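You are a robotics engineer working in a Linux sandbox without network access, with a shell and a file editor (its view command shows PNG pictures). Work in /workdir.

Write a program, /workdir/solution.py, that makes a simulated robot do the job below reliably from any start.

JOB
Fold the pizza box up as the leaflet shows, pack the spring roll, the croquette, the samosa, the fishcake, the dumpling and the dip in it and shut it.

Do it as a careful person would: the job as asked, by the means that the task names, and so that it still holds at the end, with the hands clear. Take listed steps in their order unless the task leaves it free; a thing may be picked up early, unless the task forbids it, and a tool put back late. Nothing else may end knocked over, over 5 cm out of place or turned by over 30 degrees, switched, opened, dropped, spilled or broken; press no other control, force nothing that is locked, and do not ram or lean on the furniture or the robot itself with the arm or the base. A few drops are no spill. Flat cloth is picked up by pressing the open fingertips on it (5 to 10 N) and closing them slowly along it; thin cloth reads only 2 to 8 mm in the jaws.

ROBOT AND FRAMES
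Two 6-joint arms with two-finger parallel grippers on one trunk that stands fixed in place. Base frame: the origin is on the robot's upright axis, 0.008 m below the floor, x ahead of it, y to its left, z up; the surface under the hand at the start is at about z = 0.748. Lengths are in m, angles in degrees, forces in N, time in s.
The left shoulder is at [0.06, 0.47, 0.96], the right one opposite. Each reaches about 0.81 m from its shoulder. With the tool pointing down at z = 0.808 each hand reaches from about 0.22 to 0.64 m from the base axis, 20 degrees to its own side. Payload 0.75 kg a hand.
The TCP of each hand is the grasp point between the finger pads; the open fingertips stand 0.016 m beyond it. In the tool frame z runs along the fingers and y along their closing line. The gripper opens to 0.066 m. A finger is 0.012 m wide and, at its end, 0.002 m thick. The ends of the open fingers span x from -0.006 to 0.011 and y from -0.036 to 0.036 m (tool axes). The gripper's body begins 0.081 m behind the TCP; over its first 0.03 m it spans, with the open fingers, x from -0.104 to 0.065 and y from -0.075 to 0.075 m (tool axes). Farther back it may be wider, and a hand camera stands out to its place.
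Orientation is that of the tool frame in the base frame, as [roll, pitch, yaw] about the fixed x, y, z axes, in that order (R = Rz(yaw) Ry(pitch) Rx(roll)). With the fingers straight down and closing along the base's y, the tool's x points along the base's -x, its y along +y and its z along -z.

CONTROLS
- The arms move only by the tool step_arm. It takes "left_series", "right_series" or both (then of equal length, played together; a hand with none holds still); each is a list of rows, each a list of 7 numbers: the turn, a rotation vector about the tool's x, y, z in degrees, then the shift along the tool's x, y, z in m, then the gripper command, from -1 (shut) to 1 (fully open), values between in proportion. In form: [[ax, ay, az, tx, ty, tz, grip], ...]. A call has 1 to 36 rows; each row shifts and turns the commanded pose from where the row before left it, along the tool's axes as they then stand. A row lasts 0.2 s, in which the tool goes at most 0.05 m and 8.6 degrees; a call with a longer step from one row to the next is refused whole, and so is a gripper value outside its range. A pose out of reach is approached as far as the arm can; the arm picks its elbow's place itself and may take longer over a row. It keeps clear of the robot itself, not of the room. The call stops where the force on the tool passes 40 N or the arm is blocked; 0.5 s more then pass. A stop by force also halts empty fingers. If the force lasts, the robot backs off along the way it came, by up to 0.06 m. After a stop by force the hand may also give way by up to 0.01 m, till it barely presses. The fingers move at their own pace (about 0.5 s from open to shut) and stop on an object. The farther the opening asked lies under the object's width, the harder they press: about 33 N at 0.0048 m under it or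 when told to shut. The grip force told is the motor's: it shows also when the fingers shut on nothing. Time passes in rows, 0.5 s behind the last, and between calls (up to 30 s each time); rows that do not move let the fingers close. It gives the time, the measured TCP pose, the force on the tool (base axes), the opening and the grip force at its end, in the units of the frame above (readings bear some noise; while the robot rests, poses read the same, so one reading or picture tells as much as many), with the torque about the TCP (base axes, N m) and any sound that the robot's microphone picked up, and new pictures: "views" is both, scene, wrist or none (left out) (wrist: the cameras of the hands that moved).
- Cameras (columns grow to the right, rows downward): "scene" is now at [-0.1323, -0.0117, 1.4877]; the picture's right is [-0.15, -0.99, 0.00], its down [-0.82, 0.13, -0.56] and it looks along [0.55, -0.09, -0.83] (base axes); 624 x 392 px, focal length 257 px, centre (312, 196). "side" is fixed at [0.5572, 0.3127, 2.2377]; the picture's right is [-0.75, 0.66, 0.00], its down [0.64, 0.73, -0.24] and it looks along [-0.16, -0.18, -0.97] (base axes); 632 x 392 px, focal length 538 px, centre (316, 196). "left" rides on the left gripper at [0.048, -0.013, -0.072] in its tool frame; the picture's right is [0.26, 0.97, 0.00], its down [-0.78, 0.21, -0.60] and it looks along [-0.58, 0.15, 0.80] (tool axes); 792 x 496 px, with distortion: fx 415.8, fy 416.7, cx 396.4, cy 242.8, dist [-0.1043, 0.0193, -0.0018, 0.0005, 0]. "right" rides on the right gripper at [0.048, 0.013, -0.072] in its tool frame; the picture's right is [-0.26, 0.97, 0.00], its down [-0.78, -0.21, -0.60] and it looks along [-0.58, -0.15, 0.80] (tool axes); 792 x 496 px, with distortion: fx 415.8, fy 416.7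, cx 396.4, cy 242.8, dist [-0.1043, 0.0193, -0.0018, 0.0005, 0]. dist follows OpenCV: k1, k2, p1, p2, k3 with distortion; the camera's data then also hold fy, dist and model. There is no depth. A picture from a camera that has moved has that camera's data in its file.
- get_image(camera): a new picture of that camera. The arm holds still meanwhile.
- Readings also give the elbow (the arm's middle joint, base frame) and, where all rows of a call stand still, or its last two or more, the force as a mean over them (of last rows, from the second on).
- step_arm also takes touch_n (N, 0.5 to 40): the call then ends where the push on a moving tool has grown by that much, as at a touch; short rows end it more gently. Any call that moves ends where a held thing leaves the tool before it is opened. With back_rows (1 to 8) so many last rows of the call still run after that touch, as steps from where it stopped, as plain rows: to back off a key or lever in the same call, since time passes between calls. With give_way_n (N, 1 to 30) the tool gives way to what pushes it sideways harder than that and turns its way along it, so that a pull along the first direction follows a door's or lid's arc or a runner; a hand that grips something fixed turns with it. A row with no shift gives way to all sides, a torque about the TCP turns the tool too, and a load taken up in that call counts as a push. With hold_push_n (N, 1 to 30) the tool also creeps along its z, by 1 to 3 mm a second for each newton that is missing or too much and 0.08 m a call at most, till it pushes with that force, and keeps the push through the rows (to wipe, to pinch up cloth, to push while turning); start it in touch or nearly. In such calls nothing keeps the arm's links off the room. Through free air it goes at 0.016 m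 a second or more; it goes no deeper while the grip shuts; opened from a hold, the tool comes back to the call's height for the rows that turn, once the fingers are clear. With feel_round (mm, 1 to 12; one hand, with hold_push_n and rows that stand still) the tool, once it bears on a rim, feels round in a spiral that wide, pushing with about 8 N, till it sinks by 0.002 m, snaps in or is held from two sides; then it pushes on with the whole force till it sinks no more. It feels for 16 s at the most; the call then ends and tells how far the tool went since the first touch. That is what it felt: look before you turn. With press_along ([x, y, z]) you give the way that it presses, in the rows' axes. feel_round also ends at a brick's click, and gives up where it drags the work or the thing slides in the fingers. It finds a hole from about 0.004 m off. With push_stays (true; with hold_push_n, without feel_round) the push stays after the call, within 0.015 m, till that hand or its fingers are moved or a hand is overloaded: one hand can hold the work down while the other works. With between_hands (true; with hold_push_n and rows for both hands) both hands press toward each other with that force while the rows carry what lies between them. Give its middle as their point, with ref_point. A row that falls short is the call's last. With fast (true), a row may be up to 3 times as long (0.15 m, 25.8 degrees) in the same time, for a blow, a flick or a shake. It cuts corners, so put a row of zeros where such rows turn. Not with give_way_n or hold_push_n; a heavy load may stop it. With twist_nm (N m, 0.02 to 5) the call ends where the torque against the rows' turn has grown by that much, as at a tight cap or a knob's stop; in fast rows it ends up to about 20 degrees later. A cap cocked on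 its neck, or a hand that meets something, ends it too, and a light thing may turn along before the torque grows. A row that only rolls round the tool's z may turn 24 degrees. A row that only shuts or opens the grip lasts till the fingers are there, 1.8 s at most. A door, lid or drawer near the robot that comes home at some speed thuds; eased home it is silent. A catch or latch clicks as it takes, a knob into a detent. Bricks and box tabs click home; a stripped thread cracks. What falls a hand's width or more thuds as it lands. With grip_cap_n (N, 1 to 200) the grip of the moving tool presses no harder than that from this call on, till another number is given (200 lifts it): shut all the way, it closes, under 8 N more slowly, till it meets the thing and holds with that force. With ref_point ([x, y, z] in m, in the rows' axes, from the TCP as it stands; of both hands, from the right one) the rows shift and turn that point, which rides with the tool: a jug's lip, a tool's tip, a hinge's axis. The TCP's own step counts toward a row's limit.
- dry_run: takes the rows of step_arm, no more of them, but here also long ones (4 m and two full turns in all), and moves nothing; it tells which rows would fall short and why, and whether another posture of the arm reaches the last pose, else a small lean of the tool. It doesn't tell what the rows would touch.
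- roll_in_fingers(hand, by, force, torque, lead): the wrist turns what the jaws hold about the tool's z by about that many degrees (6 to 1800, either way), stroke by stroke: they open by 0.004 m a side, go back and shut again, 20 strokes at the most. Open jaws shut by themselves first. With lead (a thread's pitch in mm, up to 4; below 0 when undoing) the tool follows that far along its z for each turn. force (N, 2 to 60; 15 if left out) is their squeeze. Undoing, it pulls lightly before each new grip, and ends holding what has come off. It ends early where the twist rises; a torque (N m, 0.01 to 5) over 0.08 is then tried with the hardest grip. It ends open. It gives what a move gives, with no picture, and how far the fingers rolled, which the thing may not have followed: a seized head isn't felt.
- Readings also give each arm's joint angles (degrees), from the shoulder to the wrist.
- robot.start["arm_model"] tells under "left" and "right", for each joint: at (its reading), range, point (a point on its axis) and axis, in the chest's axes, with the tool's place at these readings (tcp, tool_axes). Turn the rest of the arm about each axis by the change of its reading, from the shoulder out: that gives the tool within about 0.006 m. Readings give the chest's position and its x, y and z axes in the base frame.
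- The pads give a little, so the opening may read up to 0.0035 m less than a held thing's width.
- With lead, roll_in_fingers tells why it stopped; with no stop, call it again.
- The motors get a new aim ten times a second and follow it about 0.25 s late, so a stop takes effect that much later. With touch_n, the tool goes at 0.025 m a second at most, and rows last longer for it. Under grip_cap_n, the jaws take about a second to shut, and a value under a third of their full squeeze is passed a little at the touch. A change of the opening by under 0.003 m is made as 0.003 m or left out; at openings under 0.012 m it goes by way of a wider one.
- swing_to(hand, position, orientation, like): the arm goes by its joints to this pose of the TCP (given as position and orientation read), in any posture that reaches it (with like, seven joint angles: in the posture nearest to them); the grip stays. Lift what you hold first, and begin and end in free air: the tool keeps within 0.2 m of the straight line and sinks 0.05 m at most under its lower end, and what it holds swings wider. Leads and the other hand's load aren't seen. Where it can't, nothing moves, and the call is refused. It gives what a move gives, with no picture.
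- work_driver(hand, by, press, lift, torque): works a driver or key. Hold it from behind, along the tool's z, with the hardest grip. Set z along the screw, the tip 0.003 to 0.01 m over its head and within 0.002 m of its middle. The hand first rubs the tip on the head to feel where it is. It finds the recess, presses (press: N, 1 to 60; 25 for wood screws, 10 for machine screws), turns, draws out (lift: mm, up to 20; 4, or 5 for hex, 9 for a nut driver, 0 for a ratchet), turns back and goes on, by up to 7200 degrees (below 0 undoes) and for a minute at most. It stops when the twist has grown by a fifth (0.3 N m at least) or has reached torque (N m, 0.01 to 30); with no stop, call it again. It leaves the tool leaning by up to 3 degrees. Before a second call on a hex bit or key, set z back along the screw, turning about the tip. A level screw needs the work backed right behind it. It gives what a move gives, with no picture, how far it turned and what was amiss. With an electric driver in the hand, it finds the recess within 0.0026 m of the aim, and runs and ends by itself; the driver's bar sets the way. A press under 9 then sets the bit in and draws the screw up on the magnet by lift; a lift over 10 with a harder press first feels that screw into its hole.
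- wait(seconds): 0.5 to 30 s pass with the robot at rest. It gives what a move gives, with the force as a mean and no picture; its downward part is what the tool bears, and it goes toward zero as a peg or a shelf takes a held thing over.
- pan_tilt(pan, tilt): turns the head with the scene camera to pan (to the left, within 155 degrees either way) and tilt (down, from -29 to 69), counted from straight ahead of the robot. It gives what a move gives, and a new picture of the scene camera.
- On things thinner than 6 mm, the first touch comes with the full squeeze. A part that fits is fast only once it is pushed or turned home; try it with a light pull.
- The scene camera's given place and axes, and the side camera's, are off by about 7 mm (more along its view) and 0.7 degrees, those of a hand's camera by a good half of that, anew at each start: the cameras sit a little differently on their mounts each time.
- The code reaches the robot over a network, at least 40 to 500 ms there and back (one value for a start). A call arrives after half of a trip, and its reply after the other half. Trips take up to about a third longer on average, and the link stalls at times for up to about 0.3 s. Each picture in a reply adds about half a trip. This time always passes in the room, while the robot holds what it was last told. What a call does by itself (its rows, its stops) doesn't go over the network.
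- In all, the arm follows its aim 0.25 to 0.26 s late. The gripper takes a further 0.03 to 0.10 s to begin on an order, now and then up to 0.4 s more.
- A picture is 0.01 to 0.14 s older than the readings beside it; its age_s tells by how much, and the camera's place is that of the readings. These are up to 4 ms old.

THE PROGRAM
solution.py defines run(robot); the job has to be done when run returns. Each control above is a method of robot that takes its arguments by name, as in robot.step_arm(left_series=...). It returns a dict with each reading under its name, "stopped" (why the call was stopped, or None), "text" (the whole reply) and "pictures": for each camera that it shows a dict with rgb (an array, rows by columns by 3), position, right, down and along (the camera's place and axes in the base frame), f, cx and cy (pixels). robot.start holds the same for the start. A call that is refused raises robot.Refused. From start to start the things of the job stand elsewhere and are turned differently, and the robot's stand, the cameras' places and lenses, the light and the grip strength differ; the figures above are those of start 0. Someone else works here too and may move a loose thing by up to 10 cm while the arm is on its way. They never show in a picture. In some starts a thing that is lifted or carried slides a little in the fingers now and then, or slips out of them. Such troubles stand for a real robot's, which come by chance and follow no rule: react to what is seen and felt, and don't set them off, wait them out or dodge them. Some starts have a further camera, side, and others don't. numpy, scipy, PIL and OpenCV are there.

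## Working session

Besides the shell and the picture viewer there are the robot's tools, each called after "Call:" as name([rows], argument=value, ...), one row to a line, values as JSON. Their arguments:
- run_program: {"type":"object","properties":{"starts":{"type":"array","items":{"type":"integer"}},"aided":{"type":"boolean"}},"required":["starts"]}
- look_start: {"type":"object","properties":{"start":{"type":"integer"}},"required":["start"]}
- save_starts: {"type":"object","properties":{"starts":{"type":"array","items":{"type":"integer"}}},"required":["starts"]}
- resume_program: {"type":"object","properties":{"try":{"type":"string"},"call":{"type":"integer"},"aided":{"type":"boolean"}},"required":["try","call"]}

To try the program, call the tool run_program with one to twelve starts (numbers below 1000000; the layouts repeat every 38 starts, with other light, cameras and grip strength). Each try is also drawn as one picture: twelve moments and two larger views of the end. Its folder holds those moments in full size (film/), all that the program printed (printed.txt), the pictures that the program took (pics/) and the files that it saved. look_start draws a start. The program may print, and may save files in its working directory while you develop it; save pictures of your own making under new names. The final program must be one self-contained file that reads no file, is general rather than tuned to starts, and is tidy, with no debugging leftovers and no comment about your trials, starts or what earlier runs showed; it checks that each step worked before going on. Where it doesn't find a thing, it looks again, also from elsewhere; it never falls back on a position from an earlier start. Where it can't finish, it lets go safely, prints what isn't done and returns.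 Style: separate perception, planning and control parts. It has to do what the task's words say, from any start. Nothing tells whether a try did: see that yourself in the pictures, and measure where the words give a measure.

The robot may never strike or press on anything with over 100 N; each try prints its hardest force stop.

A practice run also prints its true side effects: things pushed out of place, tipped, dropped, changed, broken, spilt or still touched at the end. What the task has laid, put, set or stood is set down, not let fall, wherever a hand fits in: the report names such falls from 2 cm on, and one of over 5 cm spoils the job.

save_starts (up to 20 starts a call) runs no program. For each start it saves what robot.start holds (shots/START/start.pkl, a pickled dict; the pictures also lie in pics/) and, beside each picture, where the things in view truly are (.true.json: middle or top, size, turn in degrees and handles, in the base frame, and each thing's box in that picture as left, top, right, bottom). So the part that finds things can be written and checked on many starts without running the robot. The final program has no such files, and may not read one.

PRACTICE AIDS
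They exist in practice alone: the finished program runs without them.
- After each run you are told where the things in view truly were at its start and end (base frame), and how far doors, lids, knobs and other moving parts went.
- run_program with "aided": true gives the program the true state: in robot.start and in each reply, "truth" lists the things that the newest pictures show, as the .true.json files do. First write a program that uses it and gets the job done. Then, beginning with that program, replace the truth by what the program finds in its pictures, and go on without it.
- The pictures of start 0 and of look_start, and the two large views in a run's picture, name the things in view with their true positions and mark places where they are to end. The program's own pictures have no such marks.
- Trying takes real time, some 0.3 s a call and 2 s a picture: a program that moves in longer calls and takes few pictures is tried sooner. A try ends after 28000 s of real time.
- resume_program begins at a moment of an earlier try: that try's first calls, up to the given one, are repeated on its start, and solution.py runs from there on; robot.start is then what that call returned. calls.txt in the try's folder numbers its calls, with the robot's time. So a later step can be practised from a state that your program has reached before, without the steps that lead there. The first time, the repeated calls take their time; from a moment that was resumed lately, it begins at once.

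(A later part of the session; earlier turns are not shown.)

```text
truly, at the start (base frame, m): pizza box middle [0.452, 0.051, 0.739], turned 6.0 degrees; spring roll middle [0.288, -0.358, 0.759], turned -96.0 degrees; pizza box inside top [0.452, 0.052, 0.74], turned 6.0 degrees; croquette middle [0.348, -0.409, 0.76], turned -105.0 degrees; samosa middle [0.377, -0.326, 0.758], turned -90.0 degrees; fishcake middle [0.426, -0.427, 0.756], turned -100.0 degrees; dumpling middle [0.455, -0.345, 0.76], turned -108.0 degrees; dip middle [0.518, -0.397, 0.763], turned -85.0 degrees; pizza box left side middle [0.326, 0.037, 0.739], turned to 0.0 degrees (shut 90.0, open 0.0); pizza box left front ear middle [0.341, -0.095, 0.739], turned to -0.0 degrees (shut 90.0, open 0.0); chopping board middle [0.404, -0.377, 0.742], turned -100.0 degrees; pizza box front wall middle [0.467, -0.081, 0.739], turned to -0.0 degrees (shut 90.0, open 0.0); pizza box left back ear middle [0.311, 0.168, 0.739], turned to 0.0 degrees (shut 90.0, open 0.0); pizza box wall top middle [0.47, -0.109, 0.739], turned to -0.0 degrees (shut 90.0, open 0.0); pizza box inner wall middle [0.473, -0.138, 0.739], turned to 0.0 degrees (shut 90.0, open 0.0); pizza box back wall middle [0.438, 0.182, 0.739], turned to -0.0 degrees (shut 90.0, open 0.0)
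truly, at the end (base frame, m): pizza box middle [0.365, 0.061, 0.739], turned 0.0 degrees; spring roll middle [0.311, 0.098, 0.752], turned -87.0 degrees; pizza box inside top [0.365, 0.062, 0.74], turned 0.0 degrees; croquette middle [0.42, 0.08, 0.753], turned 92.0 degrees; samosa middle [0.373, 0.124, 0.751], turned -30.0 degrees; fishcake middle [0.364, 0.053, 0.749], turned -70.0 degrees; dumpling middle [0.402, 0.006, 0.753], turned -137.0 degrees; dip middle [0.328, 0.015, 0.756], turned -84.0 degrees; chopping board middle [0.404, -0.377, 0.742], turned -100.0 degrees; pizza box left back ear middle [0.293, 0.164, 0.764], turned to 90.5 degrees (shut 90.0, open 0.0); pizza box back wall middle [0.366, 0.168, 0.765], turned to 87.6 degrees (shut 90.0, open 0.0); pizza box right back ear middle [0.439, 0.164, 0.765], turned to 90.2 degrees (shut 90.0, open 0.0)
truly, parts that move: pizza box left side turns from 90 (shut) to 0 (open) degrees: 0 at the start, -0.1 to 138.6 on the way, 90.7 at the end; pizza box left front ear turns from 90 (shut) to 0 (open) degrees: -0 at the start, -6.2 to 155.5 on the way, 89.6 at the end; pizza box front wall turns from 90 (shut) to 0 (open) degrees: -0 at the start, -1.7 to 91.3 on the way, 89.4 at the end; pizza box left back ear turns from 90 (shut) to 0 (open) degrees: 0 at the start, -6.7 to 159.4 on the way, 90.5 at the end; pizza box wall top turns from 90 (shut) to 0 (open) degrees: -0 at the start, -0 to 98.3 on the way, 88.6 at the end; pizza box inner wall turns from 90 (shut) to 0 (open) degrees: 0 at the start, 0 to 108.5 on the way, 90.6 at the end; pizza box back wall turns from 90 (shut) to 0 (open) degrees: -0 at the start, -2.7 to 90.6 on the way, 87.6 at the end; pizza box right side turns from 90 (shut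) to 0 (open) degrees: 0 at the start, -0.1 to 142 on the way, 89.6 at the end
Trying to fold the sides up: the left arm was stopped in row 2 (left hand): the force on the tool passed its limit at 40 N (the readings are from after the stop); the commanded pose is now the measured one
The box is folded, packed and shut.

start 455: the program ran to its end; ended at 2063 s after 1072 calls; force stops 1, the hardest at 40 N; side effects: none; picture: runs/105_start455/film.png
truly, at the start (base frame, m): pizza box middle [0.371, 0.321, 0.734], turned -13.0 degrees; spring roll middle [0.538, -0.068, 0.755], turned 95.0 degrees; pizza box inside top [0.372, 0.323, 0.736], turned -13.0 degrees; croquette middle [0.469, -0.029, 0.756], turned 86.0 degrees; samosa middle [0.457, -0.116, 0.753], turned 101.0 degrees; fishcake middle [0.389, -0.026, 0.752], turned 91.0 degrees; dumpling middle [0.376, -0.112, 0.756], turned 83.0 degrees; dip middle [0.305, -0.073, 0.758], turned 106.0 degrees; chopping board middle [0.42, -0.071, 0.738], turned 91.0 degrees; pizza box front wall middle [0.343, 0.192, 0.734], turned to -0.0 degrees (shut 90.0, open 0.0); pizza box wall top middle [0.336, 0.164, 0.734], turned to -0.0 degrees (shut 90.0, open 0.0); pizza box inner wall middle [0.33, 0.136, 0.734], turned to 0.0 degrees (shut 90.0, open 0.0); pizza box right front ear middle [0.467, 0.164, 0.734], turned to -0.0 degrees (shut 90.0, open 0.0); pizza box left front ear middle [0.219, 0.219, 0.734], turned to -0.0 degrees (shut 90.0, open 0.0); pizza box right side middle [0.496, 0.293, 0.734], turned to 0.0 degrees (shut 90.0, open 0.0); pizza box left side middle [0.247, 0.349, 0.734], turned to 0.0 degrees (shut 90.0, open 0.0)
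truly, at the end (base frame, m): pizza box middle [0.377, 0.143, 0.734], turned 0.0 degrees; spring roll middle [0.327, 0.176, 0.748], turned 91.0 degrees; pizza box inside top [0.377, 0.145, 0.736], turned 0.0 degrees; croquette middle [0.431, 0.166, 0.749], turned 93.0 degrees; samosa middle [0.381, 0.198, 0.746], turned 0.0 degrees; fishcake middle [0.378, 0.138, 0.745], turned -28.0 degrees; dumpling middle [0.415, 0.103, 0.749], turned 53.0 degrees; dip middle [0.341, 0.095, 0.751], turned 106.0 degrees; pizza box left back ear middle [0.304, 0.247, 0.76], turned to 89.5 degrees (shut 90.0, open 0.0); pizza box back wall middle [0.377, 0.251, 0.76], turned to 87.7 degrees (shut 90.0, open 0.0); pizza box lid middle [0.377, 0.15, 0.782], turned to 94.2 degrees (shut 90.0, open 0.0); pizza box left lid wing middle [0.281, 0.147, 0.762], turned to 93.3 degrees (shut 90.0, open 0.0); pizza box left side middle [0.275, 0.143, 0.76], turned to 89.8 degrees (shut 90.0, open 0.0); pizza box right lid wing middle [0.473, 0.148, 0.762], turned to 92.6 degrees (shut 90.0, open 0.0); pizza box right side middle [0.479, 0.143, 0.76], turned to 89.6 degrees (shut 90.0, open 0.0)
truly, parts that move: pizza box front wall turns from 90 (shut) to 0 (open) degrees: -0 at the start, -1 to 91.3 on the way, 89.4 at the end; pizza box wall top turns from 90 (shut) to 0 (open) degrees: -0 at the start, -0.1 to 97.7 on the way, 88.8 at the end; pizza box inner wall turns from 90 (shut) to 0 (open) degrees: 0 at the start, 0 to 106.8 on the way, 90.4 at the end; pizza box right front ear turns from 90 (shut) to 0 (open) degrees: -0 at the start, -8.1 to 157.9 on the way, 89.6 at the end; pizza box left front ear turns from 90 (shut) to 0 (open) degrees: -0 at the start, -3.1 to 157.7 on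 the way, 89.6 at the end; pizza box right side turns from 90 (shut) to 0 (open) degrees: 0 at the start, -0.1 to 139.3 on the way, 89.6 at the end; pizza box left side turns from 90 (shut) to 0 (open) degrees: 0 at the start, 0 to 136.6 on the way, 89.8 at the end; pizza box back wall turns from 90 (shut) to 0 (open) degrees: -0 at the start, -2.1 to 90.6 on the way, 87.7 at the end
Trying to fold the sides up: the left arm was stopped in row 2 (left hand): the force on the tool passed its limit at 40 N (the readings are from after the stop); the commanded pose is now the measured one
The box is folded, packed and shut.

start 456: the program ran to its end; ended at 1773 s after 919 calls; force stops 0; side effects: none; picture: runs/105_start456/film.png
truly, at the start (base frame, m): pizza box middle [0.317, 0.192, 0.743], turned 21.0 degrees; spring roll middle [0.489, -0.351, 0.763], turned 4.0 degrees; pizza box inside top [0.316, 0.194, 0.744], turned 21.0 degrees; croquette middle [0.529, -0.283, 0.764], turned -5.0 degrees; samosa middle [0.443, -0.268, 0.762], turned 10.0 degrees; fishcake middle [0.534, -0.203, 0.76], turned 0.0 degrees; dumpling middle [0.45, -0.188, 0.764], turned -8.0 degrees; dip middle [0.49, -0.118, 0.767], turned 15.0 degrees; pizza box inner wall middle [0.386, 0.016, 0.743], turned to 0.0 degrees (shut 90.0, open 0.0); pizza box wall top middle [0.375, 0.042, 0.743], turned to -0.0 degrees (shut 90.0, open 0.0); pizza box front wall middle [0.365, 0.069, 0.743], turned to -0.0 degrees (shut 90.0, open 0.0); chopping board middle [0.489, -0.233, 0.746], turned 0.0 degrees; pizza box left front ear middle [0.247, 0.023, 0.743], turned to -0.0 degrees (shut 90.0, open 0.0); pizza box right front ear middle [0.483, 0.115, 0.743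], turned to -0.0 degrees (shut 90.0, open 0.0); pizza box left side middle [0.198, 0.146, 0.743], turned to 0.0 degrees (shut 90.0, open 0.0); pizza box right side middle [0.435, 0.238, 0.743], turned to 0.0 degrees (shut 90.0, open 0.0)
truly, at the end (base frame, m): pizza box middle [0.339, 0.074, 0.743], turned 1.0 degrees; spring roll middle [0.289, 0.113, 0.756], turned -90.0 degrees; pizza box inside top [0.339, 0.075, 0.744], turned 1.0 degrees; croquette middle [0.391, 0.092, 0.757], turned -94.0 degrees; samosa middle [0.338, 0.138, 0.755], turned -31.0 degrees; fishcake middle [0.339, 0.068, 0.753], turned 0.0 degrees; dumpling middle [0.379, 0.023, 0.757], turned -8.0 degrees; dip middle [0.302, 0.022, 0.76], turned 14.0 degrees; pizza box back wall middle [0.338, 0.181, 0.769], turned to 87.8 degrees (shut 90.0, open 0.0); pizza box right back ear middle [0.411, 0.178, 0.769], turned to 89.5 degrees (shut 90.0, open 0.0); chopping board middle [0.489, -0.233, 0.746], turned 0.0 degrees; pizza box lid middle [0.339, 0.08, 0.795], turned to 91.7 degrees (shut 90.0, open 0.0)
truly, parts that move: pizza box inner wall turns from 90 (shut) to 0 (open) degrees: 0 at the start, 0 to 106.8 on the way, 89.4 at the end; pizza box wall top turns from 90 (shut) to 0 (open) degrees: -0 at the start, -0.1 to 98.7 on the way, 89.8 at the end; pizza box front wall turns from 90 (shut) to 0 (open) degrees: -0 at the start, -0 to 91.2 on the way, 89.4 at the end; pizza box left front ear turns from 90 (shut) to 0 (open) degrees: -0 at the start, -5.2 to 159.2 on the way, 89.6 at the end; pizza box right front ear turns from 90 (shut) to 0 (open) degrees: -0 at the start, -10.2 to 159.1 on the way, 89.6 at the end; pizza box left side turns from 90 (shut) to 0 (open) degrees: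 0 at the start, -0.1 to 138 on the way, 90.7 at the end; pizza box right side turns from 90 (shut) to 0 (open) degrees: 0 at the start, -0.1 to 140.8 on the way, 89.7 at the end; pizza box back wall turns from 90 (shut) to 0 (open) degrees: -0 at the start, -1.2 to 90.6 on the way, 87.8 at the end
The box is folded, packed and shut.

start 457: the program ran to its end; ended at 1886 s after 974 calls; force stops 1, the hardest at 40 N; side effects: none; picture: runs/105_start457/film.png
truly, at the start (base frame, m): pizza box middle [0.328, 0.188, 0.748], turned 16.0 degrees; spring roll middle [0.446, -0.078, 0.768], turned -150.0 degrees; pizza box inside top [0.328, 0.19, 0.749], turned 16.0 degrees; croquette middle [0.44, -0.157, 0.769], turned -159.0 degrees; samosa middle [0.523, -0.132, 0.766], turned -144.0 degrees; fishcake middle [0.471, -0.231, 0.765], turned -154.0 degrees; dumpling middle [0.554, -0.207, 0.769], turned -162.0 degrees; dip middle [0.549, -0.287, 0.772], turned -139.0 degrees; pizza box front wall middle [0.364, 0.061, 0.748], turned to -0.0 degrees (shut 90.0, open 0.0); pizza box wall top middle [0.372, 0.033, 0.748], turned to -0.0 degrees (shut 90.0, open 0.0); pizza box inner wall middle [0.379, 0.006, 0.748], turned to 0.0 degrees (shut 90.0, open 0.0); pizza box left front ear middle [0.242, 0.026, 0.748], turned to -0.0 degrees (shut 90.0, open 0.0); pizza box right front ear middle [0.486, 0.095, 0.748], turned to -0.0 degrees (shut 90.0, open 0.0); pizza box left side middle [0.206, 0.154, 0.748], turned to 0.0 degrees (shut 90.0, open 0.0); pizza box right side middle [0.451, 0.222, 0.748], turned to 0.0 degrees (shut 90.0, open 0.0); chopping board middle [0.498, -0.184, 0.751], turned -154.0 degrees
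truly, at the end (base frame, m): pizza box middle [0.314, 0.081, 0.748], turned -7.0 degrees; spring roll middle [0.265, 0.116, 0.761], turned -98.0 degrees; pizza box inside top [0.314, 0.083, 0.749], turned -7.0 degrees; croquette middle [0.367, 0.088, 0.762], turned -99.0 degrees; samosa middle [0.329, 0.13, 0.759], turned -98.0 degrees; fishcake middle [0.312, 0.078, 0.758], turned -161.0 degrees; dumpling middle [0.344, 0.027, 0.762], turned -170.0 degrees; dip middle [0.272, 0.044, 0.765], turned -147.0 degrees; pizza box back wall middle [0.327, 0.188, 0.773], turned to 87.9 degrees (shut 90.0, open 0.0); pizza box right back ear middle [0.399, 0.175, 0.773], turned to 89.5 degrees (shut 90.0, open 0.0); pizza box leaflet middle [0.617, 0.268, 0.879], turned -90.0 degrees; pizza box lid middle [0.315, 0.088, 0.795], turned to 93.9 degrees (shut 90.0, open 0.0); chopping board middle [0.498, -0.184, 0.751], turned -154.0 degrees; pizza box left lid wing middle [0.219, 0.098, 0.775], turned to 93.8 degrees (shut 90.0, open 0.0); pizza box left side middle [0.213, 0.094, 0.773], turned to 90.3 degrees (shut 90.0, open 0.0)
truly, parts that move: pizza box front wall turns from 90 (shut) to 0 (open) degrees: -0 at the start, -0.5 to 91.3 on the way, 89.4 at the end; pizza box wall top turns from 90 (shut) to 0 (open) degrees: -0 at the start, -0.1 to 98.2 on the way, 89.6 at the end; pizza box inner wall turns from 90 (shut) to 0 (open) degrees: 0 at the start, 0 to 107.3 on the way, 89.6 at the end; pizza box left front ear turns from 90 (shut) to 0 (open) degrees: -0 at the start, -7.4 to 158.7 on the way, 89.6 at the end; pizza box right front ear turns from 90 (shut) to 0 (open) degrees: -0 at the start, -9.3 to 155.7 on the way, 89.6 at the end; pizza box left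 side turns from 90 (shut) to 0 (open) degrees: 0 at the start, -0.1 to 139.5 on the way, 90.3 at the end; pizza box right side turns from 90 (shut) to 0 (open) degrees: 0 at the start, -0.1 to 140.4 on the way, 89.6 at the end; pizza box back wall turns from 90 (shut) to 0 (open) degrees: -0 at the start, -1 to 90.6 on the way, 87.9 at the end
Trying to fold the sides up: the left arm was stopped in row 2 (left hand): the force on the tool passed its limit at 40 N (the readings are from after the stop); the commanded pose is now the measured one
The box is folded, packed and shut.

start 458: the program ran to its end; ended at 1958 s after 1033 calls; force stops 0; side effects: none; picture: runs/105_start458/film.png
truly, at the start (base frame, m): pizza box middle [0.439, 0.197, 0.734], turned -13.0 degrees; spring roll middle [0.336, -0.151, 0.755], turned -93.0 degrees; pizza box inside top [0.439, 0.198, 0.736], turned -13.0 degrees; croquette middle [0.398, -0.199, 0.756], turned -102.0 degrees; samosa middle [0.423, -0.115, 0.753], turned -87.0 degrees; fishcake middle [0.477, -0.214, 0.752], turned -97.0 degrees; dumpling middle [0.502, -0.131, 0.756], turned -105.0 degrees; dip middle [0.567, -0.179, 0.758], turned -82.0 degrees; pizza box left front ear middle [0.285, 0.096, 0.734], turned to -0.0 degrees (shut 90.0, open 0.0); pizza box front wall middle [0.409, 0.068, 0.734], turned to -0.0 degrees (shut 90.0, open 0.0); pizza box wall top middle [0.402, 0.04, 0.734], turned to -0.0 degrees (shut 90.0, open 0.0); pizza box inner wall middle [0.396, 0.012, 0.734], turned to 0.0 degrees (shut 90.0, open 0.0); chopping board middle [0.453, -0.165, 0.738], turned -97.0 degrees; pizza box left side middle [0.315, 0.225, 0.734], turned to 0.0 degrees (shut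 90.0, open 0.0); pizza box right front ear middle [0.533, 0.039, 0.734], turned to -0.0 degrees (shut 90.0, open 0.0); pizza box right side middle [0.563, 0.168, 0.734], turned to 0.0 degrees (shut 90.0, open 0.0)
truly, at the end (base frame, m): pizza box middle [0.396, 0.115, 0.734], turned 8.0 degrees; spring roll middle [0.336, 0.143, 0.748], turned 105.0 degrees; croquette middle [0.444, 0.139, 0.749], turned -82.0 degrees; samosa middle [0.392, 0.173, 0.746], turned 35.0 degrees; fishcake middle [0.398, 0.113, 0.745], turned -28.0 degrees; dumpling middle [0.442, 0.074, 0.749], turned -127.0 degrees; dip middle [0.365, 0.064, 0.751], turned -73.0 degrees; pizza box left back ear middle [0.31, 0.207, 0.76], turned to 89.8 degrees (shut 90.0, open 0.0); pizza box back wall middle [0.381, 0.221, 0.76], turned to 88.5 degrees (shut 90.0, open 0.0); pizza box right back ear middle [0.454, 0.227, 0.76], turned to 90.9 degrees (shut 90.0, open 0.0); pizza box lid middle [0.395, 0.121, 0.782], turned to 93.3 degrees (shut 90.0, open 0.0); pizza box left lid wing middle [0.3, 0.105, 0.762], turned to 92.3 degrees (shut 90.0, open 0.0); pizza box left side middle [0.296, 0.101, 0.76], turned to 90.1 degrees (shut 90.0, open 0.0); chopping board middle [0.453, -0.165, 0.738], turned -97.0 degrees
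truly, parts that move: pizza box left front ear turns from 90 (shut) to 0 (open) degrees: -0 at the start, -3.1 to 158.7 on the way, 89.6 at the end; pizza box front wall turns from 90 (shut) to 0 (open) degrees: -0 at the start, -0.6 to 91.4 on the way, 89.4 at the end; pizza box wall top turns from 90 (shut) to 0 (open) degrees: -0 at the start, -0 to 98.7 on the way, 91.2 at the end; pizza box inner wall turns from 90 (shut) to 0 (open) degrees: 0 at the start, 0 to 108.8 on the way, 88 at the end; pizza box left side turns from 90 (shut) to 0 (open) degrees: 0 at the start, -0.1 to 136.6 on the way, 90.1 at the end; pizza box right front ear turns from 90 (shut) to 0 (open) degrees: -0 at the start, -9.9 to 158.5 on the way, 89.6 at the end; pizza box right side turns from 90 (shut) to 0 (open) degrees: 0 at the start, 0 to 140 on the way, 89.6 at the end; pizza box left back ear turns from 90 (shut) to 0 (open) degrees: 0 at the start, -2.7 to 157.5 on the way, 89.8 at the end
Trying to roll the front wall over: the fingers do not get down beside the front wall
The box is folded, packed and shut.

start 459: the program ran to its end; ended at 1977 s after 867 calls; force stops 0; side effects: none; picture: runs/105_start459/film.png
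truly, at the start (base frame, m): pizza box middle [0.425, 0.165, 0.747], turned 2.0 degrees; spring roll middle [0.651, -0.311, 0.768], turned 77.0 degrees; pizza box inside top [0.425, 0.166, 0.749], turned 2.0 degrees; croquette middle [0.597, -0.253, 0.769], turned 68.0 degrees; samosa middle [0.558, -0.331, 0.766], turned 83.0 degrees; fishcake middle [0.523, -0.225, 0.765], turned 73.0 degrees; dumpling middle [0.483, -0.301, 0.769], turned 65.0 degrees; dip middle [0.428, -0.242, 0.771], turned 88.0 degrees; pizza box left front ear middle [0.302, 0.029, 0.747], turned to -0.0 degrees (shut 90.0, open 0.0); pizza box front wall middle [0.429, 0.032, 0.747], turned to -0.0 degrees (shut 90.0, open 0.0); pizza box wall top middle [0.43, 0.004, 0.747], turned to -0.0 degrees (shut 90.0, open 0.0); pizza box left side middle [0.298, 0.161, 0.747], turned to 0.0 degrees (shut 90.0, open 0.0); pizza box inner wall middle [0.43, -0.025, 0.747], turned to 0.0 degrees (shut 90.0, open 0.0); chopping board middle [0.538, -0.276, 0.751], turned 73.0 degrees; pizza box right front ear middle [0.556, 0.036, 0.747], turned to -0.0 degrees (shut 90.0, open 0.0); pizza box right side middle [0.552, 0.168, 0.747], turned to 0.0 degrees (shut 90.0, open 0.0)
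truly, at the end (base frame, m): pizza box middle [0.363, 0.065, 0.747], turned 0.0 degrees; spring roll middle [0.313, 0.099, 0.761], turned 90.0 degrees; pizza box inside top [0.363, 0.067, 0.749], turned 0.0 degrees; croquette middle [0.419, 0.083, 0.762], turned 85.0 degrees; samosa middle [0.369, 0.108, 0.759], turned 150.0 degrees; fishcake middle [0.359, 0.055, 0.758], turned 72.0 degrees; dumpling middle [0.4, 0.012, 0.762], turned 65.0 degrees; dip middle [0.324, 0.021, 0.764], turned 87.0 degrees; pizza box left back ear middle [0.29, 0.169, 0.773], turned to 89.5 degrees (shut 90.0, open 0.0); pizza box back wall middle [0.364, 0.173, 0.773], turned to 87.7 degrees (shut 90.0, open 0.0); pizza box right back ear middle [0.437, 0.168, 0.773], turned to 89.5 degrees (shut 90.0, open 0.0); chopping board middle [0.538, -0.276, 0.751], turned 73.0 degrees; pizza box lid middle [0.363, 0.072, 0.797], turned to 93.1 degrees (shut 90.0, open 0.0)
truly, parts that move: pizza box left front ear turns from 90 (shut) to 0 (open) degrees: -0 at the start, -5.4 to 157.3 on the way, 89.6 at the end; pizza box front wall turns from 90 (shut) to 0 (open) degrees: -0 at the start, -2.5 to 91.3 on the way, 89.4 at the end; pizza box wall top turns from 90 (shut) to 0 (open) degrees: -0 at the start, -0.1 to 98.6 on the way, 88 at the end; pizza box left side turns from 90 (shut) to 0 (open) degrees: 0 at the start, 0 to 138 on the way, 89.6 at the end; pizza box inner wall turns from 90 (shut) to 0 (open) degrees: 0 at the start, 0 to 107.1 on the way, 91.2 at the end; pizza box right front ear turns from 90 (shut) to 0 (open) degrees: -0 at the start, -10.2 to 158.1 on the way, 89.6 at the end; pizza box right side turns from 90 (shut) to 0 (open) degrees: 0 at the start,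 -0.1 to 140.8 on the way, 90.1 at the end; pizza box left back ear turns from 90 (shut) to 0 (open) degrees: 0 at the start, -5.5 to 157 on the way, 89.5 at the end
The box is folded, packed and shut.

start 460: the program ran to its end; ended at 1876 s after 958 calls; force stops 0; side effects: none; picture: runs/105_start460/film.png
truly, at the start (base frame, m): pizza box middle [0.387, 0.142, 0.748], turned 11.0 degrees; spring roll middle [0.417, -0.245, 0.769], turned -114.0 degrees; pizza box inside top [0.387, 0.144, 0.75], turned 11.0 degrees; croquette middle [0.459, -0.312, 0.77], turned -123.0 degrees; samosa middle [0.511, -0.242, 0.767], turned -108.0 degrees; fishcake middle [0.527, -0.353, 0.766], turned -118.0 degrees; dumpling middle [0.58, -0.285, 0.77], turned -126.0 degrees; dip middle [0.623, -0.353, 0.772], turned -103.0 degrees; pizza box front wall middle [0.412, 0.012, 0.748], turned to -0.0 degrees (shut 90.0, open 0.0); pizza box wall top middle [0.417, -0.016, 0.748], turned to -0.0 degrees (shut 90.0, open 0.0); pizza box left front ear middle [0.287, -0.012, 0.748], turned to -0.0 degrees (shut 90.0, open 0.0); chopping board middle [0.521, -0.3, 0.752], turned -118.0 degrees; pizza box inner wall middle [0.422, -0.044, 0.748], turned to 0.0 degrees (shut 90.0, open 0.0); pizza box left side middle [0.262, 0.118, 0.748], turned to 0.0 degrees (shut 90.0, open 0.0); pizza box right front ear middle [0.536, 0.035, 0.748], turned to -0.0 degrees (shut 90.0, open 0.0); pizza box right side middle [0.512, 0.166, 0.748], turned to 0.0 degrees (shut 90.0, open 0.0)
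truly, at the end (base frame, m): pizza box middle [0.343, 0.079, 0.748], turned -1.0 degrees; spring roll middle [0.291, 0.115, 0.762], turned -87.0 degrees; pizza box inside top [0.343, 0.081, 0.75], turned -1.0 degrees; croquette middle [0.395, 0.097, 0.763], turned 88.0 degrees; samosa middle [0.347, 0.137, 0.76], turned -146.0 degrees; fishcake middle [0.343, 0.072, 0.759], turned -119.0 degrees; dumpling middle [0.379, 0.034, 0.763], turned -126.0 degrees; dip middle [0.305, 0.031, 0.765], turned -102.0 degrees; pizza box left back ear middle [0.27, 0.184, 0.774], turned to 89.4 degrees (shut 90.0, open 0.0); pizza box back wall middle [0.344, 0.187, 0.774], turned to 87.8 degrees (shut 90.0, open 0.0); pizza box right back ear middle [0.417, 0.182, 0.774], turned to 89.5 degrees (shut 90.0, open 0.0); chopping board middle [0.521, -0.299, 0.752], turned -118.0 degrees; pizza box lid middle [0.343, 0.086, 0.799], turned to 92.2 degrees (shut 90.0, open 0.0); pizza box left lid wing middle [0.247, 0.084, 0.779], turned to 93.5 degrees (shut 90.0, open 0.0)
truly, parts that move: pizza box front wall turns from 90 (shut) to 0 (open) degrees: -0 at the start, -0.4 to 91.4 on the way, 89.4 at the end; pizza box wall top turns from 90 (shut) to 0 (open) degrees: -0 at the start, -0.1 to 97.7 on the way, 89.6 at the end; pizza box left front ear turns from 90 (shut) to 0 (open) degrees: -0 at the start, -5.8 to 159.3 on the way, 89.6 at the end; pizza box inner wall turns from 90 (shut) to 0 (open) degrees: 0 at the start, 0 to 109.1 on the way, 89.6 at the end; pizza box left side turns from 90 (shut) to 0 (open) degrees: 0 at the start, -0.1 to 138.3 on the way, 89.3 at the end; pizza box right front ear turns from 90 (shut) to 0 (open) degrees: -0 at the start, -9.1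 to 158.8 on the way, 89.6 at the end; pizza box right side turns from 90 (shut) to 0 (open) degrees: 0 at the start, -0.1 to 140.3 on the way, 89.4 at the end; pizza box back wall turns from 90 (shut) to 0 (open) degrees: -0 at the start, -3.4 to 90.6 on the way, 87.8 at the end
The box is folded, packed and shut.

start 461: the program ran to its end; ended at 1859 s after 986 calls; force stops 1, the hardest at 46 N; side effects: none; picture: runs/105_start461/film.png
truly, at the start (base frame, m): pizza box middle [0.386, 0.22, 0.751], turned -13.0 degrees; spring roll middle [0.493, -0.086, 0.771], turned -141.0 degrees; pizza box inside top [0.387, 0.222, 0.752], turned -13.0 degrees; croquette middle [0.5, -0.165, 0.772], turned -150.0 degrees; samosa middle [0.578, -0.127, 0.77], turned -135.0 degrees; fishcake middle [0.542, -0.233, 0.768], turned -145.0 degrees; dumpling middle [0.62, -0.197, 0.772], turned -153.0 degrees; dip middle [0.628, -0.277, 0.775], turned -130.0 degrees; pizza box left front ear middle [0.233, 0.119, 0.751], turned to -0.0 degrees (shut 90.0, open 0.0); pizza box front wall middle [0.357, 0.091, 0.751], turned to -0.0 degrees (shut 90.0, open 0.0); pizza box wall top middle [0.351, 0.063, 0.751], turned to -0.0 degrees (shut 90.0, open 0.0); pizza box inner wall middle [0.344, 0.036, 0.751], turned to 0.0 degrees (shut 90.0, open 0.0); pizza box left side middle [0.262, 0.249, 0.751], turned to 0.0 degrees (shut 90.0, open 0.0); pizza box right front ear middle [0.481, 0.063, 0.751], turned to -0.0 degrees (shut 90.0, open 0.0); chopping board middle [0.561, -0.183, 0.754], turned -145.0 degrees; pizza box right side middle [0.51, 0.192, 0.751], turned to 0.0 degrees (shut 90.0, open 0.0)
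truly, at the end (base frame, m): pizza box middle [0.335, 0.086, 0.751], turned -1.0 degrees; spring roll middle [0.282, 0.116, 0.764], turned -86.0 degrees; croquette middle [0.388, 0.101, 0.765], turned 85.0 degrees; samosa middle [0.339, 0.138, 0.763], turned -152.0 degrees; fishcake middle [0.329, 0.078, 0.761], turned -145.0 degrees; dumpling middle [0.375, 0.039, 0.765], turned -127.0 degrees; dip middle [0.297, 0.036, 0.768], turned -129.0 degrees; pizza box left back ear middle [0.263, 0.19, 0.776], turned to 89.5 degrees (shut 90.0, open 0.0); pizza box back wall middle [0.336, 0.194, 0.777], turned to 87.7 degrees (shut 90.0, open 0.0); pizza box right back ear middle [0.409, 0.189, 0.777], turned to 89.4 degrees (shut 90.0, open 0.0); pizza box lid middle [0.335, 0.093, 0.801], turned to 92.9 degrees (shut 90.0, open 0.0); pizza box left lid wing middle [0.239, 0.091, 0.781], turned to 93.8 degrees (shut 90.0, open 0.0); pizza box left side middle [0.233, 0.087, 0.777], turned to 90.4 degrees (shut 90.0, open 0.0)
truly, parts that move: pizza box left front ear turns from 90 (shut) to 0 (open) degrees: -0 at the start, -5.6 to 159.2 on the way, 89.6 at the end; pizza box front wall turns from 90 (shut) to 0 (open) degrees: -0 at the start, -2.4 to 91.3 on the way, 89.4 at the end; pizza box wall top turns from 90 (shut) to 0 (open) degrees: -0 at the start, -0.1 to 97.9 on the way, 89.9 at the end; pizza box inner wall turns from 90 (shut) to 0 (open) degrees: 0 at the start, -0.1 to 106.6 on the way, 89.3 at the end; pizza box left side turns from 90 (shut) to 0 (open) degrees: 0 at the start, 0 to 138.2 on the way, 90.4 at the end; pizza box right front ear turns from 90 (shut) to 0 (open) degrees: -0 at the start, -11.8 to 153.8 on the way, 89.6 at the end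; pizza box right side turns from 90 (shut) to 0 (open) degrees: 0 at the start, -0.1 to 141.6 on the way, 89.4 at the end; pizza box left back ear turns from 90 (shut) to 0 (open) degrees: 0 at the start, -5.9 to 158.9 on the way, 89.5 at the end
Trying to fold the ears in: the right arm was stopped in row 3 (right hand): the force on the tool passed its limit at 46 N (the readings are from after the stop); the commanded pose is now the measured one
The box is folded, packed and shut.

start 462: the program ran to its end; ended at 2065 s after 987 calls; force stops 0; side effects: none; picture: runs/105_start462/film.png
truly, at the start (base frame, m): pizza box middle [0.44, 0.202, 0.734], turned 12.0 degrees; spring roll middle [0.527, -0.146, 0.754], turned 93.0 degrees; pizza box inside top [0.44, 0.203, 0.735], turned 12.0 degrees; croquette middle [0.46, -0.105, 0.755], turned 84.0 degrees; samosa middle [0.444, -0.191, 0.753], turned 99.0 degrees; fishcake middle [0.38, -0.099, 0.751], turned 89.0 degrees; dumpling middle [0.364, -0.184, 0.755], turned 81.0 degrees; dip middle [0.294, -0.143, 0.758], turned 104.0 degrees; pizza box front wall middle [0.468, 0.072, 0.734], turned to -0.0 degrees (shut 90.0, open 0.0); pizza box left front ear middle [0.344, 0.045, 0.734], turned to -0.0 degrees (shut 90.0, open 0.0); pizza box left side middle [0.316, 0.175, 0.734], turned to 0.0 degrees (shut 90.0, open 0.0); pizza box wall top middle [0.474, 0.044, 0.734], turned to -0.0 degrees (shut 90.0, open 0.0); pizza box inner wall middle [0.48, 0.017, 0.734], turned to 0.0 degrees (shut 90.0, open 0.0); chopping board middle [0.409, -0.144, 0.737], turned 89.0 degrees; pizza box right front ear middle [0.592, 0.099, 0.734], turned to -0.0 degrees (shut 90.0, open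 0.0); pizza box right side middle [0.564, 0.229, 0.734], turned to 0.0 degrees (shut 90.0, open 0.0)
truly, at the end (base frame, m): pizza box middle [0.362, 0.129, 0.734], turned 0.0 degrees; spring roll middle [0.311, 0.164, 0.747], turned 90.0 degrees; pizza box inside top [0.362, 0.131, 0.735], turned 0.0 degrees; croquette middle [0.414, 0.141, 0.748], turned -89.0 degrees; samosa middle [0.366, 0.186, 0.746], turned 3.0 degrees; fishcake middle [0.36, 0.128, 0.744], turned 89.0 degrees; dumpling middle [0.403, 0.078, 0.748], turned 77.0 degrees; dip middle [0.326, 0.08, 0.751], turned 103.0 degrees; pizza box left back ear middle [0.288, 0.232, 0.76], turned to 89.5 degrees (shut 90.0, open 0.0); pizza box back wall middle [0.362, 0.236, 0.76], turned to 88.8 degrees (shut 90.0, open 0.0); pizza box right back ear middle [0.435, 0.232, 0.76], turned to 90.6 degrees (shut 90.0, open 0.0); pizza box lid middle [0.362, 0.135, 0.783], turned to 92.5 degrees (shut 90.0, open 0.0); pizza box left lid wing middle [0.266, 0.132, 0.762], turned to 92.7 degrees (shut 90.0, open 0.0); pizza box left side middle [0.26, 0.129, 0.76], turned to 89.5 degrees (shut 90.0, open 0.0); chopping board middle [0.41, -0.146, 0.737], turned 89.0 degrees
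truly, parts that move: pizza box front wall turns from 90 (shut) to 0 (open) degrees: -0 at the start, -1.6 to 91.3 on the way, 89.4 at the end; pizza box left front ear turns from 90 (shut) to 0 (open) degrees: -0 at the start, -6.1 to 158.6 on the way, 89.6 at the end; pizza box left side turns from 90 (shut) to 0 (open) degrees: 0 at the start, 0 to 138.5 on the way, 89.5 at the end; pizza box wall top turns from 90 (shut) to 0 (open) degrees: -0 at the start, -0.1 to 98.8 on the way, 89.6 at the end; pizza box inner wall turns from 90 (shut) to 0 (open) degrees: 0 at the start, 0 to 109.2 on the way, 89.6 at the end; pizza box right front ear turns from 90 (shut) to 0 (open) degrees: -0 at the start, -10.8 to 156 on the way, 89.6 at the end; pizza box right side turns from 90 (shut) to 0 (open) degrees: 0 at the start, -0.1 to 141.1 on the way, 89.4 at the end; pizza box back wall turns from 90 (shut) to 0 (open) degrees: -0 at the start, -2 to 90.6 on the way, 88.8 at the end
The box is folded, packed and shut.
```

```bash
cd /workdir && ls runs/105_start451 | head; ls runs/105_start451/film | head -20; ls runs/105_start451/pics | tail -5; cat dev/fin.py; df -h /workdir | tail -1
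```

```text
calls.txt
film
film.png
pics
printed.txt
solution.py
00_0s.png
01_189s.png
02_517s.png
03_705s.png
04_879s.png
05_1004s.png
06_1209s.png
07_1395s.png
08_1489s.png
09_1595s.png
10_1714s.png
11_1784s.png
966_right.png
967_left.json
967_left.png
968_scene.json
968_scene.png
import cv2,glob,sys,os,numpy as np
ims=[]
for d in sorted(sum([glob.glob('/workdir/runs/%s*'%a) for a in sys.argv[1:]],[])):
    im=cv2.imread(sorted(glob.glob(d+'/film/*'))[-1]); hsv=cv2.cvtColor(im,cv2.COLOR_BGR2HSV)
    m=cv2.blur(((hsv[...,0]>18)&(hsv[...,0]<28)&(hsv[...,1]>160)&(hsv[...,1]<215)).astype(np.float32),(41,41)); y,x=np.unravel_index(m.argmax(),m.shape)
    x=int(np.clip(x,110,530)); y=int(np.clip(y,80,320)); c=cv2.resize(im[y-80:y+80,x-110:x+110],None,fx=1.5,fy=1.5,interpolation=cv2.INTER_CUBIC)
    c=np.clip(c*(200/np.percentile(c,98)),0,255).astype(np.uint8); cv2.putText(c,d[-3:],(3,16),0,0.6,(0,255,255),1,16); ims.append(c)
while len(ims)%4: ims.append(ims[0]*0)
if os.path.exists('/tmp/m.png'): os.remove('/tmp/m.png')
cv2.imwrite('/tmp/m.png',np.vstack([np.hstack(ims[i:i+4]) for i in range(0,len(ims),4)]))
/dev/vda        252G   13G   69G  16% /
```

```bash
cd /workdir && python3 dev/fin.py 105
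```

```text
(no output)
```

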